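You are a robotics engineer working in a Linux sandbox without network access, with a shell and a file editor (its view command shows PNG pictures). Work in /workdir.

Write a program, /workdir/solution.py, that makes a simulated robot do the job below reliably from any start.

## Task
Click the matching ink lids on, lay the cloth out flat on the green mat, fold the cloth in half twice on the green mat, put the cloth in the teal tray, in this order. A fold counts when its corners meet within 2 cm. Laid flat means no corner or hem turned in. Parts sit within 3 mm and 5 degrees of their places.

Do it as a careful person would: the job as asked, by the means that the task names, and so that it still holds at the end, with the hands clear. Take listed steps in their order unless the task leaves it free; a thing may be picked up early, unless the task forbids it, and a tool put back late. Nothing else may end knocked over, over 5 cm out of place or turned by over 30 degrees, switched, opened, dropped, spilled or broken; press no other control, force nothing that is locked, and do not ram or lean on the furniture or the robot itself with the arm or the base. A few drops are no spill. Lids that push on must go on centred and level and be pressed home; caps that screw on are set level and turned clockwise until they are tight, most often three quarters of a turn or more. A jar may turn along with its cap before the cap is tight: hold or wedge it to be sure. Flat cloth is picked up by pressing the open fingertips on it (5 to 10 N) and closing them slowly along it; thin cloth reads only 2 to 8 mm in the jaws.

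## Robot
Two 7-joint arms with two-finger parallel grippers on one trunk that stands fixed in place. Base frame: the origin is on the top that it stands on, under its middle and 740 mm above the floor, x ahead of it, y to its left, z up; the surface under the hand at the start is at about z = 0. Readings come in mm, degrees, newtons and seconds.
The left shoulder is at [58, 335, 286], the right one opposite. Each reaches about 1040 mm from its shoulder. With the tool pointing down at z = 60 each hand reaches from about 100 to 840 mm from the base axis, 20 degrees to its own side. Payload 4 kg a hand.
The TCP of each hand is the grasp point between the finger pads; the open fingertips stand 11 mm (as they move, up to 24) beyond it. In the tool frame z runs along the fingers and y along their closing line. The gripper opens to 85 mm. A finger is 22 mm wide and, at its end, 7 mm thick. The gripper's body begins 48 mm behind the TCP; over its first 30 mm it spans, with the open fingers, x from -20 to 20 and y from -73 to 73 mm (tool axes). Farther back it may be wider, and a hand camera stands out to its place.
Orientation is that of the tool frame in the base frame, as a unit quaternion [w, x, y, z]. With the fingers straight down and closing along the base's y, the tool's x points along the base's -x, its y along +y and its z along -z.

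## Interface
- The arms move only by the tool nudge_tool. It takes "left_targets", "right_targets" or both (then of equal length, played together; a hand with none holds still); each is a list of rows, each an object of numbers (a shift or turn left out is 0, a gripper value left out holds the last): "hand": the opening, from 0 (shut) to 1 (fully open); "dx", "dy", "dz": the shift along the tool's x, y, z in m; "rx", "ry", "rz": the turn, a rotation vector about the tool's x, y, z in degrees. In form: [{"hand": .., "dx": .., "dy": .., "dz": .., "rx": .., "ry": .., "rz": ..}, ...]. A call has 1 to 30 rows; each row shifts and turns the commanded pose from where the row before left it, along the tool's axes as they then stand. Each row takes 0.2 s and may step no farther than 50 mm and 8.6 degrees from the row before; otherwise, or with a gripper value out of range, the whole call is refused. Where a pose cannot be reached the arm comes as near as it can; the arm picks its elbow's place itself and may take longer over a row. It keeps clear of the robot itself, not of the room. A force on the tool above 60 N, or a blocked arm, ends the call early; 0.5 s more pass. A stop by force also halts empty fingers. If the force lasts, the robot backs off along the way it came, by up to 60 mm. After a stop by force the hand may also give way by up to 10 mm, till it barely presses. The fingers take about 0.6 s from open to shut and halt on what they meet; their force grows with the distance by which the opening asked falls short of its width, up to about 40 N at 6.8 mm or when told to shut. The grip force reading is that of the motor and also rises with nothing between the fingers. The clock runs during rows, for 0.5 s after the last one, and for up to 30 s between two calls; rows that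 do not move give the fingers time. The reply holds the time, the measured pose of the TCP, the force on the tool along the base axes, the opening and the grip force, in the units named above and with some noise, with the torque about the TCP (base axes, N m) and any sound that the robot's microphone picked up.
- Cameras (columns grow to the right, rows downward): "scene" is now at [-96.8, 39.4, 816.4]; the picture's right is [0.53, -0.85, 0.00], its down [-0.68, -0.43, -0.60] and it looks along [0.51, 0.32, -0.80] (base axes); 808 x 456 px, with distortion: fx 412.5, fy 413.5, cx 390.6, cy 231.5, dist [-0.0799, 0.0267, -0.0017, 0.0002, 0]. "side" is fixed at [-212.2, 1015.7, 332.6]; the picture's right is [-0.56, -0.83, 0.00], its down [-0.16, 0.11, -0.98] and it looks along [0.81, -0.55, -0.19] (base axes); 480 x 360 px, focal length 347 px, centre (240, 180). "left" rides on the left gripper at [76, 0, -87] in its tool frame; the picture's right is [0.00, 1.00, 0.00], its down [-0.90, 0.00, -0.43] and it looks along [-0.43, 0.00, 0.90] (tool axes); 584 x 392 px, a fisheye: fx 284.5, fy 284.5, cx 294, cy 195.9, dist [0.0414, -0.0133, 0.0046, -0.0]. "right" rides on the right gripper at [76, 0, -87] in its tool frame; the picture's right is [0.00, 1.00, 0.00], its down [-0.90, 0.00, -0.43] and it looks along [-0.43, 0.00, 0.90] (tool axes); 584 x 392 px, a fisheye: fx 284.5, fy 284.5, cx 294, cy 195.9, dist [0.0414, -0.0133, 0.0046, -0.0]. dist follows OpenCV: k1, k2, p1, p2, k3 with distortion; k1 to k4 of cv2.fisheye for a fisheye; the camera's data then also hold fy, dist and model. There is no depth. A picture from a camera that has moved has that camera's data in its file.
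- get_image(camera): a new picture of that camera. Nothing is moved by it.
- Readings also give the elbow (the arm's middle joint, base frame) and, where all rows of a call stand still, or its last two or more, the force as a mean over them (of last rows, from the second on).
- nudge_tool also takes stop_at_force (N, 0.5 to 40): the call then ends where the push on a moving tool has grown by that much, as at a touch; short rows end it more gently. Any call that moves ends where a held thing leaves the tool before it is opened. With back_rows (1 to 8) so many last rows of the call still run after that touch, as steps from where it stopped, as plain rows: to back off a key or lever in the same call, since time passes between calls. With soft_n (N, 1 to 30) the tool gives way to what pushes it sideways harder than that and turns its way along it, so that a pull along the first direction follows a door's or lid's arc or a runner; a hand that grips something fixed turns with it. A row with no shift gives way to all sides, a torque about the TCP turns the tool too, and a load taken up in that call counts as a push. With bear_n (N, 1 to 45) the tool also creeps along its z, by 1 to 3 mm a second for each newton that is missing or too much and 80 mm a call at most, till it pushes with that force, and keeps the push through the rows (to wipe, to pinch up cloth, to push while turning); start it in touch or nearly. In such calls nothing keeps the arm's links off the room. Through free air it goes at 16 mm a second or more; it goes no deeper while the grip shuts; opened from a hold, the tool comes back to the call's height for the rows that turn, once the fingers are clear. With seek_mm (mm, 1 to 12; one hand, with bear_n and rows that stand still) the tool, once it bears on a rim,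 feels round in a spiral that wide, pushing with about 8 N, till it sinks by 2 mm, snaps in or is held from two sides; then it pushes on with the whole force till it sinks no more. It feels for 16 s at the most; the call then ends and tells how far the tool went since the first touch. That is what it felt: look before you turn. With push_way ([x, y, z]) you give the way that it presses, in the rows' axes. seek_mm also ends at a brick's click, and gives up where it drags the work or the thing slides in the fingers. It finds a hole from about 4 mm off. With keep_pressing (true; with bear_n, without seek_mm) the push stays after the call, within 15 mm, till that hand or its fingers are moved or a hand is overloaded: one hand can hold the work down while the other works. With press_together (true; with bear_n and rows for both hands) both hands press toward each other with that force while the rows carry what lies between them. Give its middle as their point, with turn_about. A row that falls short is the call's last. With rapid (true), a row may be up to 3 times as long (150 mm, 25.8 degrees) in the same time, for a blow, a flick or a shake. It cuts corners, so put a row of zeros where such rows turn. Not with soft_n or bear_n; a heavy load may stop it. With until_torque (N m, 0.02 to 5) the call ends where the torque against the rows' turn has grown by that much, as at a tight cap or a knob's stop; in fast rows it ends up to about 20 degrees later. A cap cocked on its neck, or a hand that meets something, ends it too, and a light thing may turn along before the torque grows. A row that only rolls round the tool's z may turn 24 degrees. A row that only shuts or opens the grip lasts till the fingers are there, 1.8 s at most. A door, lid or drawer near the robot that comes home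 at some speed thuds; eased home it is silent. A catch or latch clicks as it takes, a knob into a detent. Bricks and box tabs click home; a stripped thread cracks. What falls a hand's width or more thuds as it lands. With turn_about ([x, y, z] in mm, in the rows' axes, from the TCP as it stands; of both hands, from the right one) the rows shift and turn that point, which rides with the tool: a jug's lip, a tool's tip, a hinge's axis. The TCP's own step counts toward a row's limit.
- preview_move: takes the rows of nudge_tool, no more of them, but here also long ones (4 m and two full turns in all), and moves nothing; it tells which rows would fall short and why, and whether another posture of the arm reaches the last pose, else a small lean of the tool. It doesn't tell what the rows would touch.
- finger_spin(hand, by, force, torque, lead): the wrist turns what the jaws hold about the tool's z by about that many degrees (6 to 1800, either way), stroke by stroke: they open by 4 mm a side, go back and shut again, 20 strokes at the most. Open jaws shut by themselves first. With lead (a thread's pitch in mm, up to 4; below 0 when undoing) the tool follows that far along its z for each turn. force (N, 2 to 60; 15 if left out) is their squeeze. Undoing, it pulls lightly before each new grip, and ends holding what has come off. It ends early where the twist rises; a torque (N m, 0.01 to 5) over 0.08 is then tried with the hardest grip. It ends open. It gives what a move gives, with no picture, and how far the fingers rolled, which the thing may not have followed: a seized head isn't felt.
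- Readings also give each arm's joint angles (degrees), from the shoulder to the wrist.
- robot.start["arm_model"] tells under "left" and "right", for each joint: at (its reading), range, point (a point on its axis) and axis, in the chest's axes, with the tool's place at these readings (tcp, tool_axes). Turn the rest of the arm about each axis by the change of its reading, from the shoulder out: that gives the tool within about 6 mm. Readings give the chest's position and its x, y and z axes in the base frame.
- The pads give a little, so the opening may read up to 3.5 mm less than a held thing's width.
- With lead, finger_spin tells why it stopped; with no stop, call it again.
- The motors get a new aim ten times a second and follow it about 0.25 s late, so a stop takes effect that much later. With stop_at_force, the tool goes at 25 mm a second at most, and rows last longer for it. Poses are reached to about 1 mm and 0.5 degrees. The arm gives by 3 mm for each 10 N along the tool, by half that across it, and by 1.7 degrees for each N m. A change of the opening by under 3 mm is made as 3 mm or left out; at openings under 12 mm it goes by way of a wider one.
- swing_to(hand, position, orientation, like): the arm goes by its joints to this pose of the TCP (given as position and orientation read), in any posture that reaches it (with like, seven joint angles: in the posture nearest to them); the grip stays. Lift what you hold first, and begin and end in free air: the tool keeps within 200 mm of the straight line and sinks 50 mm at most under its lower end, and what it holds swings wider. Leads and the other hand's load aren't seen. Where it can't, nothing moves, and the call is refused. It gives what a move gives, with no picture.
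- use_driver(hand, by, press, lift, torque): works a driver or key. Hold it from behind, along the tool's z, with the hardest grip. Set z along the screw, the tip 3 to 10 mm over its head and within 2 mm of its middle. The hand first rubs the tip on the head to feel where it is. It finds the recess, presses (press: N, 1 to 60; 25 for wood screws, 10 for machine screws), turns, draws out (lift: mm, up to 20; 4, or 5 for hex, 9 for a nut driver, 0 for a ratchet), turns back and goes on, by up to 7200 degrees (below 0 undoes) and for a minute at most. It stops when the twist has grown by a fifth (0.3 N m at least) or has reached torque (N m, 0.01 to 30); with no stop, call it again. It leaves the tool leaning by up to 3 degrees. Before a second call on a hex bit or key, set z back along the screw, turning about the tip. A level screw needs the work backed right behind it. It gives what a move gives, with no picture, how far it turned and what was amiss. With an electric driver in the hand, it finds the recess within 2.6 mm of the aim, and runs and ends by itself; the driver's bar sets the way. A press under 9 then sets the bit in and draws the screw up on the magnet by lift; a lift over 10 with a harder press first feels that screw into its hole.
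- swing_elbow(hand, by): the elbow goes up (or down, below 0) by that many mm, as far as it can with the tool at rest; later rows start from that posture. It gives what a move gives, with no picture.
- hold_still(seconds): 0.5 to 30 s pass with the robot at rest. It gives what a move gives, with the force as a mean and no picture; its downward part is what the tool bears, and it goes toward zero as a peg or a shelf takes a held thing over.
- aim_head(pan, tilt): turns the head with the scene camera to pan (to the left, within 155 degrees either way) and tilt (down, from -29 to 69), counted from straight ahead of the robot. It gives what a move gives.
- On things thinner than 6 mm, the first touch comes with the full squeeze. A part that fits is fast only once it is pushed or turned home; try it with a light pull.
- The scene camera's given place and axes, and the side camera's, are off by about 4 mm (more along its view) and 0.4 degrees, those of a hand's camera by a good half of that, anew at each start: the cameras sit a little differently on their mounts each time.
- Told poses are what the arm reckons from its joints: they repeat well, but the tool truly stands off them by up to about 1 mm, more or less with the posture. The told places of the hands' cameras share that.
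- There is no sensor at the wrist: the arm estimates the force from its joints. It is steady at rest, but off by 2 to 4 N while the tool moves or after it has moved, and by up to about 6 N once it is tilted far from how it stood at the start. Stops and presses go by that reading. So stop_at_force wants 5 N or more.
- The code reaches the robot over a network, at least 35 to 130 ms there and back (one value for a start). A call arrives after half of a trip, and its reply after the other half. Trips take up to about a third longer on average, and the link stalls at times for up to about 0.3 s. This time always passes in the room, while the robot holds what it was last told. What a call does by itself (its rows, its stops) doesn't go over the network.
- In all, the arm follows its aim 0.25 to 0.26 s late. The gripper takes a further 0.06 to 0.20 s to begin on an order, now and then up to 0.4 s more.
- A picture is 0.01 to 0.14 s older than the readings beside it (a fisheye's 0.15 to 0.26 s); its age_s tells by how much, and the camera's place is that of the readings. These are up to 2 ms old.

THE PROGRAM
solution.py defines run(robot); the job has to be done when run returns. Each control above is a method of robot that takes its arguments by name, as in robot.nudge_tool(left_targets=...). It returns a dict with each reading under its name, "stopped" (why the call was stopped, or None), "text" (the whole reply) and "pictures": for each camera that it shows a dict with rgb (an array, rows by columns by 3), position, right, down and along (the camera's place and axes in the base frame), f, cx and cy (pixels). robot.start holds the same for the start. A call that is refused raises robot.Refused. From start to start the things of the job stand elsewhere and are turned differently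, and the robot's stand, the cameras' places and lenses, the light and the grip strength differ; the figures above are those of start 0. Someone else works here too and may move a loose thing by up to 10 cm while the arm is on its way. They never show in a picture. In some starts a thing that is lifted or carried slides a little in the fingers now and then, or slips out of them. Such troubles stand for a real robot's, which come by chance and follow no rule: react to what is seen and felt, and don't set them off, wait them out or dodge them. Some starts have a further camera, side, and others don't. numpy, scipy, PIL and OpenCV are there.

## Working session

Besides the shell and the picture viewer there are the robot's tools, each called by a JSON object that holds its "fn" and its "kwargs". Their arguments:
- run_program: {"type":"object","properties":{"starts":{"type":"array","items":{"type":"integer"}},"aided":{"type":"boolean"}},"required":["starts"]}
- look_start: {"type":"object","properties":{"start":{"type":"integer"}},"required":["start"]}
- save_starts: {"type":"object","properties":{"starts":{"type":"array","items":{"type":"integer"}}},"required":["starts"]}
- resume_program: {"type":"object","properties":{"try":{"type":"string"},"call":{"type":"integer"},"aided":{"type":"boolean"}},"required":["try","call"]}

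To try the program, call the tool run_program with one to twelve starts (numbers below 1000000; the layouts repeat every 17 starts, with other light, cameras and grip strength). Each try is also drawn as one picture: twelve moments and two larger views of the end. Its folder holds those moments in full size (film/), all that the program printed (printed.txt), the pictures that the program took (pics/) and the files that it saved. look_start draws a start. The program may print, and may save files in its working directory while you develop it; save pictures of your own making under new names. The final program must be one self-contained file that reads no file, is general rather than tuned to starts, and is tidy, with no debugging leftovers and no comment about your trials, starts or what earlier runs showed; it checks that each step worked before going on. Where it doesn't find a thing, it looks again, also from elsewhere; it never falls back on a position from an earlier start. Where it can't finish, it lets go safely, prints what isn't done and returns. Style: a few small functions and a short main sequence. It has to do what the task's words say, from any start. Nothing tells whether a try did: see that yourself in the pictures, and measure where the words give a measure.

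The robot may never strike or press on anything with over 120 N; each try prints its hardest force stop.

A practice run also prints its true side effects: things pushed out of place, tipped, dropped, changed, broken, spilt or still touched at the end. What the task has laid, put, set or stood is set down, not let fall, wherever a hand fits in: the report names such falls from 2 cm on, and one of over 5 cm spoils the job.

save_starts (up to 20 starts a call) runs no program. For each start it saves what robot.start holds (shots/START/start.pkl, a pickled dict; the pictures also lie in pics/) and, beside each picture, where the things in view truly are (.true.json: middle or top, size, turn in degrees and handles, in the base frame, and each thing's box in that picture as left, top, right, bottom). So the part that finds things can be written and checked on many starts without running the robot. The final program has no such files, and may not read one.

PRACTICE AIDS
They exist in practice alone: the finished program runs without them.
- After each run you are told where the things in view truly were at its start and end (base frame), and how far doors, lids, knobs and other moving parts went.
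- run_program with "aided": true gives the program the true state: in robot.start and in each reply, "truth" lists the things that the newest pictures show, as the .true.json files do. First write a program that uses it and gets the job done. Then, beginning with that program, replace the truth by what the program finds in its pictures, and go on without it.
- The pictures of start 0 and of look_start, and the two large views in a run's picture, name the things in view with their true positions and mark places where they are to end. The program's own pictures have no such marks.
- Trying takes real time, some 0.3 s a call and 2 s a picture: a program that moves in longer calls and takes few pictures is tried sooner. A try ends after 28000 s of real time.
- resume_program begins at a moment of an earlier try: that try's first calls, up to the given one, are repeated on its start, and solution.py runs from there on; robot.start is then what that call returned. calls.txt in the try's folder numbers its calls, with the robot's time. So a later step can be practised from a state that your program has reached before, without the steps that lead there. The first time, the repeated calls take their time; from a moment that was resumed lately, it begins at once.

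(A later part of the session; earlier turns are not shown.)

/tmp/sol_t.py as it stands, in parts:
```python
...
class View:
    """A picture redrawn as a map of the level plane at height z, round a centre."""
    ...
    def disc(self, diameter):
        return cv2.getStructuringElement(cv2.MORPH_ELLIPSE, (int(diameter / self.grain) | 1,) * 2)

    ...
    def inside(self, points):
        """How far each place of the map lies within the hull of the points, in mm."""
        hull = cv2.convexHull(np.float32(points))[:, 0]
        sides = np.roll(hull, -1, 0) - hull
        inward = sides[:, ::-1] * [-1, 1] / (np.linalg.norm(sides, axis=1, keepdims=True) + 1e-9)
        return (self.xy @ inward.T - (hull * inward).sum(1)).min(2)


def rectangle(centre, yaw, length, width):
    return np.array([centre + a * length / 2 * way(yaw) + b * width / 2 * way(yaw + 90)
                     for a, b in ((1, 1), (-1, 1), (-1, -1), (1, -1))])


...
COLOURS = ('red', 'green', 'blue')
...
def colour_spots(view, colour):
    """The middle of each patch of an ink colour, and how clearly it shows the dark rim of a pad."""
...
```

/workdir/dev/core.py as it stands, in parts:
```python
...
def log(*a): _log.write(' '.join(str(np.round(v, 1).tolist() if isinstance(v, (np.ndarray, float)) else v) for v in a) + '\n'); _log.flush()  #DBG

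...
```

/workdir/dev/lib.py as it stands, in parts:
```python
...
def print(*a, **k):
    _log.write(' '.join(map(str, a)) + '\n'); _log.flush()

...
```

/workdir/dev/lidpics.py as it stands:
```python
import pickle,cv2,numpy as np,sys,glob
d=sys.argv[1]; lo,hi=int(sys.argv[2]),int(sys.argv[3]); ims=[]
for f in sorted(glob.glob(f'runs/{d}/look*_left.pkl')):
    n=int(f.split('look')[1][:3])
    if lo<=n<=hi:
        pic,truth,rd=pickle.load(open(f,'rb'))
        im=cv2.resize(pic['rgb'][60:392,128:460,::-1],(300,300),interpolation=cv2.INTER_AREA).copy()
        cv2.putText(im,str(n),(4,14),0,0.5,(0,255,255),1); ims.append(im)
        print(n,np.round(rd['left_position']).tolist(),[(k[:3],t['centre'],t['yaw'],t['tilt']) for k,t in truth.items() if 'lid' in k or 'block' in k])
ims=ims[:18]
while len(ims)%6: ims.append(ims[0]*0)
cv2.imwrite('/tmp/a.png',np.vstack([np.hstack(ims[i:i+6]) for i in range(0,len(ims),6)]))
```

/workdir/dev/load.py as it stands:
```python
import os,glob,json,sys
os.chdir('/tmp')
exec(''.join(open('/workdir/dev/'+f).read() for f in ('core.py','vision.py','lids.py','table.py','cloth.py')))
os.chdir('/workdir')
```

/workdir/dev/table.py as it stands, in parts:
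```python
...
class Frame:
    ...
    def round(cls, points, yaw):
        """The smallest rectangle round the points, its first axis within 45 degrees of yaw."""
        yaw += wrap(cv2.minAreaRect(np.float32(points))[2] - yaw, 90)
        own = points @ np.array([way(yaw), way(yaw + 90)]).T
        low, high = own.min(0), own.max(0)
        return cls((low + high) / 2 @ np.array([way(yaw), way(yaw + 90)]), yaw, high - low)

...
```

View /tmp/a.png

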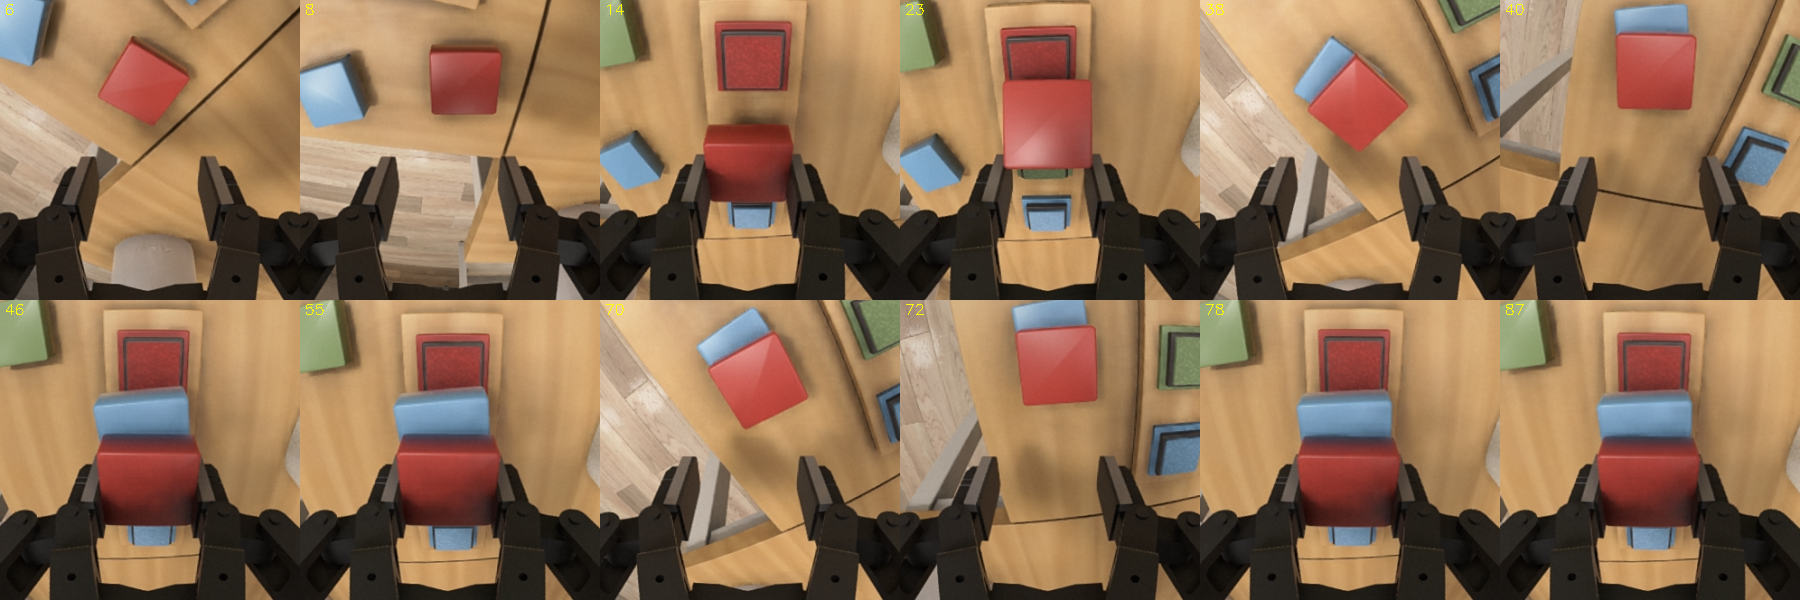

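```bash
cd /workdir; python3 dev/lidpics.py 118_start1 24 125 | cut -c1-230 | head -12;  grep -v "picture" runs/118_start1/log.txt | sed -n 24,66p | cut -c1-200
```

```text
25 [407.0, 431.0, 70.0] [('ink', [362.0, 316.0, 13.0], 52.0, 0), ('red', [323.0, 266.0, 25.0], 141.0, 0), ('gre', [449.0, 441.0, 9.0], -60.0, 3), ('blu', [233.0, 311.0, 8.0], -33.0, 0)]
27 [414.0, 417.0, 70.0] [('ink', [362.0, 316.0, 13.0], 52.0, 0), ('red', [323.0, 266.0, 25.0], 141.0, 0), ('gre', [449.0, 441.0, 9.0], -60.0, 3), ('blu', [233.0, 311.0, 8.0], -33.0, 0)]
38 [386.0, 438.0, 70.0] [('ink', [362.0, 316.0, 13.0], 52.0, 0), ('red', [323.0, 266.0, 25.0], 141.0, 0), ('gre', [428.0, 451.0, 9.0], 77.0, 178), ('blu', [233.0, 311.0, 8.0], -33.0, 0)]
40 [389.0, 459.0, 70.0] [('ink', [362.0, 316.0, 13.0], 52.0, 0), ('red', [323.0, 266.0, 25.0], 141.0, 0), ('gre', [428.0, 451.0, 9.0], 77.0, 178), ('blu', [233.0, 311.0, 8.0], -33.0, 0)]
46 [337.0, 287.0, 70.0] [('ink', [362.0, 316.0, 13.0], 52.0, 0), ('red', [323.0, 266.0, 25.0], 141.0, 0), ('gre', [336.0, 285.0, 54.0], 142.0, 178), ('blu', [233.0, 311.0, 8.0], -33.0, 0)]
55 [337.0, 283.0, 68.0] [('ink', [363.0, 316.0, 13.0], 52.0, 0), ('red', [323.0, 266.0, 25.0], 141.0, 0), ('gre', [337.0, 282.0, 52.0], 140.0, 179), ('blu', [233.0, 311.0, 8.0], -33.0, 0)]
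70 [293.0, 396.0, 70.0] [('ink', [363.0, 316.0, 13.0], 52.0, 0), ('red', [323.0, 266.0, 25.0], 141.0, 0), ('gre', [336.0, 406.0, 8.0], 141.0, 180), ('blu', [233.0, 311.0, 8.0], -33.0, 0)]
72 [311.0, 370.0, 70.0] [('ink', [363.0, 316.0, 13.0], 52.0, 0), ('red', [323.0, 266.0, 25.0], 141.0, 0), ('gre', [336.0, 406.0, 8.0], 141.0, 180), ('blu', [233.0, 311.0, 8.0], -33.0, 0)]
78 [338.0, 286.0, 70.0] [('ink', [363.0, 316.0, 13.0], 52.0, 0), ('red', [323.0, 266.0, 25.0], 141.0, 0), ('gre', [337.0, 286.0, 52.0], 142.0, 179), ('blu', [233.0, 311.0, 8.0], -33.0, 0)]
87 [338.0, 284.0, 67.0] [('ink', [363.0, 317.0, 13.0], 52.0, 0), ('red', [323.0, 266.0, 25.0], 141.0, 0), ('gre', [337.0, 283.0, 50.0], 140.0, 180), ('blu', [233.0, 311.0, 8.0], -33.0, 0)]
102 [294.0, 395.0, 69.0] [('ink', [363.0, 317.0, 13.0], 52.0, 0), ('red', [323.0, 266.0, 25.0], 141.0, 0), ('gre', [336.0, 406.0, 8.0], 141.0, 180), ('blu', [233.0, 311.0, 8.0], -33.0, 0)]
104 [311.0, 369.0, 70.0] [('ink', [363.0, 317.0, 13.0], 52.0, 0), ('red', [323.0, 266.0, 25.0], 141.0, 0), ('gre', [336.0, 406.0, 8.0], 141.0, 180), ('blu', [233.0, 311.0, 8.0], -33.0, 0)]
   ink ([[329.0, 273.0], [363.0, 320.0], [403.0, 370.0]], {'green': [448.0, 442.0], 'blue': [233.0, 313.0]})
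[23] t=34.1 l n=4 p=[447.6, 442.9, 114.7, 15.3, -0.0, 0.0] F=[0.3, -0.6, -0.8] w=51.3 gf=0.0 
[24] t=35.1 l n=2 p=[407.0, 431.2, 70.1, 15.3, 0.2, -0.0] F=[-0.4, -0.9, -0.6] w=51.3 gf=0.0 
   fit green [449.4, 438.5, 30.4] [0.93, 1.0, 1.0]
[26] t=36.5 l n=2 p=[413.8, 417.0, 69.9, 30.4, 0.3, -0.1] F=[1.3, -3.2, -0.4] w=51.3 gf=0.2 
   fit green [450.7, 438.8, 30.2] [0.93, 1.0, 1.0]
[28] t=37.7 l n=2 p=[451.9, 439.0, 48.5, 30.3, 0.2, -0.1] F=[0.2, -2.8, -0.9] w=51.3 gf=0.0 
[29] t=39.4 l n=5 p=[451.5, 438.8, 25.0, 30.3, 0.3, -0.1] F=[0.3, -2.5, 0.3] w=51.3 gf=0.1 
[30] t=40.9 l n=1 p=[451.3, 438.8, 25.0, 30.3, 0.2, -0.1] F=[0.5, -2.2, 0.6] w=39.1 gf=27.7 
[31] t=42.7 l n=9 p=[378.8, 341.8, 69.4, 44.8, 0.4, -0.2] F=[-0.9, -2.7, -1.2] w=2.8 gf=2.5 ['stopped in row 7 (left hand): the held thing left the tool; the commanded pose is now the measured one']
   resync left [41.3, 55.1, -0.6, -7.9, 0.4, -0.2]
TROUBLE a lid slipped from the fingers
[32] t=44.0 l n=1 p=[378.9, 341.6, 69.8, 44.8, 0.4, -0.3] F=[-0.9, -2.5, -1.2] w=54.5 gf=0.1 
[33] t=44.8 l n=1 p=[378.5, 342.5, 100.5, 44.7, 0.4, -0.4] F=[-0.5, -3.9, -2.4] w=54.5 gf=0.1 
[34] t=46.8 l n=6 p=[449.6, 419.4, 284.0, 19.9, 0.1, -0.0] F=[0.1, -2.2, 0.0] w=54.1 gf=0.0 
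   ink ([[329.0, 273.0], [363.0, 320.0], [403.0, 370.0]], {'green': [426.0, 450.0], 'blue': [233.0, 313.0]})
[36] t=48.8 l n=4 p=[425.5, 450.2, 115.3, 17.5, -0.2, -0.1] F=[0.7, -2.3, -1.7] w=51.3 gf=0.0 
[37] t=49.8 l n=2 p=[386.0, 437.8, 70.1, 17.5, -0.1, -0.1] F=[0.1, -2.9, 0.1] w=51.3 gf=0.0 
   fit green [429.7, 448.8, 75.9] [0.95, 0.99, 1.0]
[39] t=51.5 l n=4 p=[388.8, 459.4, 70.0, -14.4, -0.2, 0.1] F=[0.7, -2.0, -0.6] w=51.3 gf=0.0 
   fit green [428.6, 448.0, 75.8] [0.94, 0.99, 1.0]
[41] t=52.8 l n=2 p=[428.0, 447.4, 48.1, -14.2, -0.4, 0.1] F=[-0.7, -1.2, -1.2] w=51.3 gf=0.1 
[42] t=54.5 l n=5 p=[428.1, 448.1, 25.4, -14.2, -0.2, 0.1] F=[-0.7, -1.8, -1.1] w=51.3 gf=0.1 
[43] t=56.0 l n=1 p=[428.3, 448.1, 25.6, -14.1, 0.0, -0.1] F=[-0.9, -2.3, -1.0] w=39.6 gf=27.6 
[44] t=59.0 l n=11 p=[337.0, 286.7, 70.3, 52.5, -0.3, -0.0] F=[-0.3, -0.9, -1.1] w=39.6 gf=27.2 
[45] t=59.8 l n=1 p=[336.6, 286.6, 70.2, 52.5, -0.3, -0.0] F=[-0.4, -1.1, -0.6] w=39.6 gf=27.4 
   fit green [364.7, 315.3, 50.6] [0.88, 1.0, 1.0]
[47] t=61.5 l n=4 p=[364.3, 315.8, 54.9, 50.6, -0.3, -0.0] F=[0.2, -3.0, 0.1] w=39.6 gf=28.3 
[48] t=63.3 l n=8 p=[364.8, 314.5, 49.6, 50.6, -0.3, -0.0] F=[1.1, -3.3, 1.0] w=39.1 gf=27.5 ["stopped in row 6 (left hand): the force on the tool changed by as much as was asked; the commanded pose n
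   resync left [0.1, -0.8, 10.6, -0.0, -0.3, -0.0]
[49] t=80.5 l n=8 p=[370.7, 317.8, 49.0, 50.6, -0.3, -0.0] F=[-1.0, -1.6, 6.8] w=39.1 gf=27.3 ['the left tool went since the first touch: [5.6, 3.1, -0.2]']
[50] t=81.4 l n=1 p=[371.2, 317.4, 49.1, 50.6, -0.3, -0.0] F=[-0.3, -1.5, 5.7] w=39.1 gf=27.3 
[51] t=83.6 l n=8 p=[372.2, 317.2, 48.6, 50.6, -0.3, -0.3] F=[-0.8, -2.2, 19.9] w=39.1 gf=27.0 
[52] t=84.5 l n=1 p=[371.9, 316.9, 48.9, 50.6, -0.0, -0.1] F=[0.1, -2.3, 6.9] w=39.1 gf=27.8 
[53] t=85.7 l n=3 p=[337.4, 282.8, 67.9, 50.7, 0.0, 0.1] F=[-0.1, -2.7, -1.8] w=39.1 gf=27.4 
[54] t=86.5 l n=1 p=[337.4, 282.8, 67.9, 50.6, 0.0, 0.1] F=[-0.5, -2.5, -1.8] w=39.1 gf=27.1 
   fit green [365.0, 315.3, 51.6] [0.88, 1.0, 1.0]
[56] t=88.3 l n=4 p=[363.9, 315.3, 53.3, 51.7, -0.1, 0.2] F=[-1.2, -2.2, -2.1] w=39.1 gf=27.8 
[57] t=89.8 l n=8 p=[364.9, 315.8, 49.2, 51.7, 0.0, 0.1] F=[0.1, -2.6, 0.2] w=39.1 gf=27.3 ["stopped in row 5 (left hand): the force on the tool changed by as much as was asked; the commanded pose now
   resync left [-0.1, 0.5, 10.2, 0.1, 0.0, 0.1]
[58] t=107.1 l n=8 p=[370.2, 318.8, 48.9, 51.7, -0.3, -0.0] F=[-1.0, 0.3, 8.0] w=39.1 gf=27.6 ['the left tool went since the first touch: [5.5, 3.3, -0.1]']
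[59] t=107.9 l n=1 p=[370.6, 318.1, 49.0, 51.7, -0.0, 0.0] F=[0.1, -0.5, 1.9] w=39.1 gf=27.3 
[60] t=110.1 l n=8 p=[371.8, 317.9, 48.6, 51.6, -0.1, -0.2] F=[-0.5, -1.5, 18.2] w=39.1 gf=27.1 
```

View /tmp/a.png

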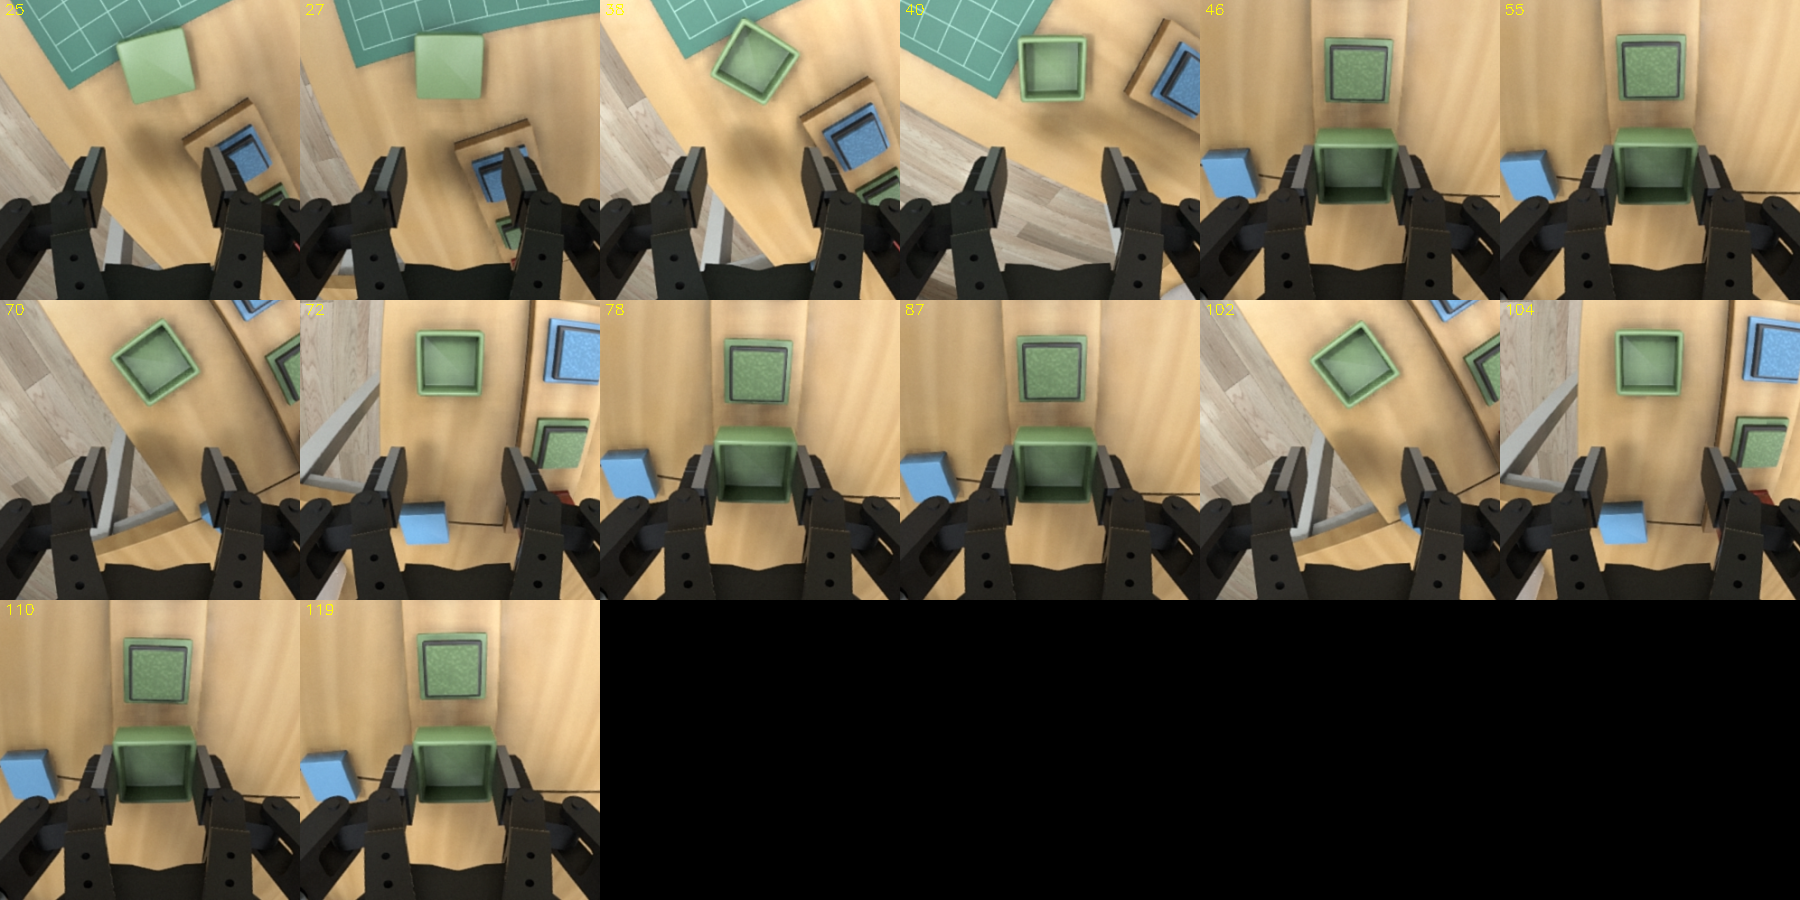

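```bash
cd /workdir; tail -22 runs/118_start14/log.txt | cut -c1-200; cat > /tmp/q.py <<'E'
exec(open('/workdir/dev/load.py').read())
ims=[]
for f in sorted(glob.glob('runs/118_start14/look*left.pkl'))[-3:]:
    pic,truth,rd=pickle.load(open(f,'rb'))
    v=View(pic,(450,350),400,33,1.5)
    print([[ (np.round(a).tolist(),round(float(b),2)) for a,b in colour_spots(v,c)] for c in COLOURS])
    ims.append(pic['rgb'][:,:,::-1])
cv2.imwrite('/tmp/a.png',np.hstack(ims))
# upside-down metric
import re
for d in sorted(glob.glob('runs/118_*')+glob.glob('runs/012_*')):
    ls=open(d+'/log.txt').read().split('\n') if os.path.exists(d+'/log.txt') else []
    out=[]
    for i,l in enumerate(ls):
        m=re.match(r'   fit (\w+) (\[.*?\])',l)
        if not m: continue
        n=re.match(r'\[(\d+)\] picture',ls[i-1])
        if not n: continue
        pic,truth,rd=pickle.load(open(f'{d}/look{int(n.group(1)):03d}_left.pkl','rb'))
        if rd['left_grip_width']<45: continue
        p=np.array(eval(m.group(2))); v=View(pic,p[:2],30,16,1.0)
        ins=v.inside(rectangle(p[:2],p[2],32,32))>0
        b=np.log(v.rgb.max(2)+4)
        lines=cv2.morphologyEx(b,cv2.MORPH_BLACKHAT,v.disc(15))
        t=truth.get(m.group(1)+' ink pad lid',{}).get('tilt')
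        out.append(f"{m.group(1)[0]}{'!' if t and t>90 else ''}{np.percentile(lines[ins],90):.2f}")
    print(d[5:],' '.join(out))
E
python3 /tmp/q.py
```

```text
[64] t=81.1 l n=1 p=[355.4, 326.3, 42.9, 50.9, -5.2, -0.3] F=[-1.1, 1.7, 7.1] w=38.8 gf=37.5 
[65] t=82.5 l n=1 p=[355.4, 326.3, 42.8, 50.9, -5.2, -0.3] F=[-0.5, 1.4, 1.0] w=54.0 gf=0.1 
[66] t=83.5 l n=2 p=[355.0, 326.2, 98.2, 51.0, -5.0, -0.0] F=[0.1, 1.2, -1.2] w=54.0 gf=0.1 
[67] t=85.3 l n=6 p=[450.7, 418.4, 283.0, 20.1, 0.1, 0.5] F=[1.5, 1.2, 0.8] w=54.0 gf=0.1 
[68] picture scene [[517.0, 141.0, 1.0], [428.0, 115.0, 3.0], [345.0, 234.0, 22.0], [525.0, 227.0, 3.0]] 0.2 52.0
   ink ([[278.0, 229.0], [320.0, 280.0], [361.0, 329.0]], {})
STAGE LIDS 85.3
[69] t=87.5 l n=5 p=[556.3, 554.8, 350.8, 45.0, 10.1, 0.0] F=[-0.3, 0.1, -1.3] w=84.8 gf=0.1 r n=5 p=[330.4, -200.4, 244.2, 20.4, 0.0, 0.2] F=[-1.5, 1.3, -0.4] w=85.2 gf=0.0 
[70] picture left [[517.0, 141.0, 1.0], [428.0, 115.0, 3.0], [345.0, 234.0, 22.0], [525.0, 227.0, 3.0]] 0.2 52.0
   green [608.5, 505.5] 45.0 [370.5, 352.1]
[71] t=88.9 l n=3 p=[563.9, 459.1, 349.9, 45.0, 10.2, 0.3] F=[-0.7, 1.7, 0.5] w=84.8 gf=0.1 r n=3 p=[330.4, -200.5, 244.1, 20.4, -0.1, 0.2] F=[-1.5, 1.4, -0.4] w=85.2 gf=0.1 
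[72] picture left [[517.0, 141.0, 1.0], [428.0, 115.0, 3.0], [345.0, 234.0, 22.0], [525.0, 227.0, 3.0]] 0.2 52.0
   green [607.5, 501.5] 45.0 [371.9, 352.1]
[73] t=90.5 l n=4 p=[513.0, 590.7, 300.2, 45.0, 10.0, -0.1] F=[0.6, 0.9, 0.2] w=84.8 gf=0.0 r n=4 p=[330.3, -200.5, 244.2, 20.4, 0.0, 0.2] F=[-1.6, 1.4, -0.4] w=85.2 gf=0.1 
[74] picture left [[517.0, 141.0, 1.0], [428.0, 115.0, 3.0], [345.0, 234.0, 22.0], [525.0, 227.0, 3.0]] 0.2 52.0
[75] t=93.4 l n=10 p=[274.0, 233.0, 298.7, 45.0, 10.3, 0.2] F=[-0.6, 0.9, 0.7] w=84.8 gf=0.0 r n=10 p=[330.3, -200.6, 244.1, 20.4, -0.1, 0.2] F=[-1.7, 1.3, -0.4] w=85.2 gf=0.1 
[76] picture left [[517.0, 141.0, 1.0], [428.0, 115.0, 3.0], [345.0, 234.0, 22.0], [525.0, 227.0, 3.0]] 0.2 52.0
[77] t=94.8 l n=2 p=[232.4, 275.0, 299.0, 45.0, 10.1, 0.0] F=[1.0, -0.1, -0.2] w=84.8 gf=0.1 r n=2 p=[330.3, -200.5, 244.1, 20.4, -0.1, 0.2] F=[-1.5, 1.4, -0.3] w=85.2 gf=0.1 
[78] picture left [[517.0, 141.0, 1.0], [428.0, 115.0, 3.0], [345.0, 234.0, 22.0], [525.0, 227.0, 3.0]] 0.2 52.0
[79] t=96.4 l n=3 p=[317.4, 190.3, 298.4, 45.0, 10.1, 0.4] F=[-0.6, 0.6, -0.2] w=84.8 gf=0.1 r n=3 p=[330.4, -200.7, 244.2, 20.3, 0.0, 0.2] F=[-1.7, 1.4, -0.3] w=85.2 gf=0.1 
[80] picture left [[517.0, 141.0, 1.0], [428.0, 115.0, 3.0], [345.0, 234.0, 22.0], [525.0, 227.0, 3.0]] 0.2 52.0
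FAILED the block of ink pads cannot be found 96.4
[[([273.0, 227.0], 0.0)], [], []]
[[([272.0, 229.0], 0.0)], [], []]
[[([276.0, 224.0], 0.0)], [], []]
012_start0 r0.05 r0.03 g0.04 g0.02 b0.02 b0.01 b0.01
012_start1 r0.01 r0.01 g0.03 g0.03 b0.02 b0.05
012_start11 r0.05 g0.04 g0.02 g0.02 g0.03 b0.02 b0.01
012_start13 r0.04 r0.02 g0.04 g0.03 b0.02 b0.01
012_start14 r0.00 r0.02 g0.01 g0.00 g0.01 g0.01 g0.02 b0.00 b0.00
012_start16 r0.11 r0.01 g0.02 g0.01 b0.00 b0.00
012_start2 r0.01 r0.02 g0.01 g0.01 b0.06 b0.04
012_start4 r0.04 r0.03 g0.03 g0.04 g0.02 b0.02 b0.02
012_start5 r0.03 r0.02 g0.04 g0.03 g0.03 g0.03 b0.02 b0.02
012_start7 r0.10 r0.02 g0.04 g0.10 b0.02
012_start8 r0.03 r0.02 g0.03 b0.02 b0.01
012_start9 r0.01 r0.01 r0.01 g0.01 g0.03 g0.02 b0.01 b0.01
118_start0 r0.05 r0.02 g0.03 g0.03 b0.01
118_start1 r0.01 r0.01 g0.03 g0.03 g!0.48 g!0.53 g!0.54 g!0.52 g!0.54 g!0.53 g!0.54 g!0.51 g!0.55 g!0.52
118_start11 r0.06 g0.03 g0.02 b0.02 b0.02
118_start12 r0.01 r0.04 r0.02 r0.01 r0.02 r0.01 r0.03 r0.01 r0.02 r0.01 r0.03 r0.01
118_start13 r0.03 r0.02 g0.04 g0.04 b0.02 b0.02
118_start14 r0.05 r0.03 r0.00 g0.00 g0.01 g0.03 b0.00 b0.00
118_start2 r0.01 r0.02 g0.01 g0.01 b0.02 b0.06
118_start3 r0.13 r0.01 g0.01 g0.01 b0.01 b0.01
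118_start4 r0.02 r0.03 g0.03 g0.03 b0.02 b0.02
118_start5 r0.04 r0.02 g0.03 g0.03 b0.02 b0.02
118_start7 r0.04 r0.02 g0.03 g0.03 b0.02 b0.02
118_start9 r0.01 r0.01 g0.03 g0.02 b0.03 b0.01
```

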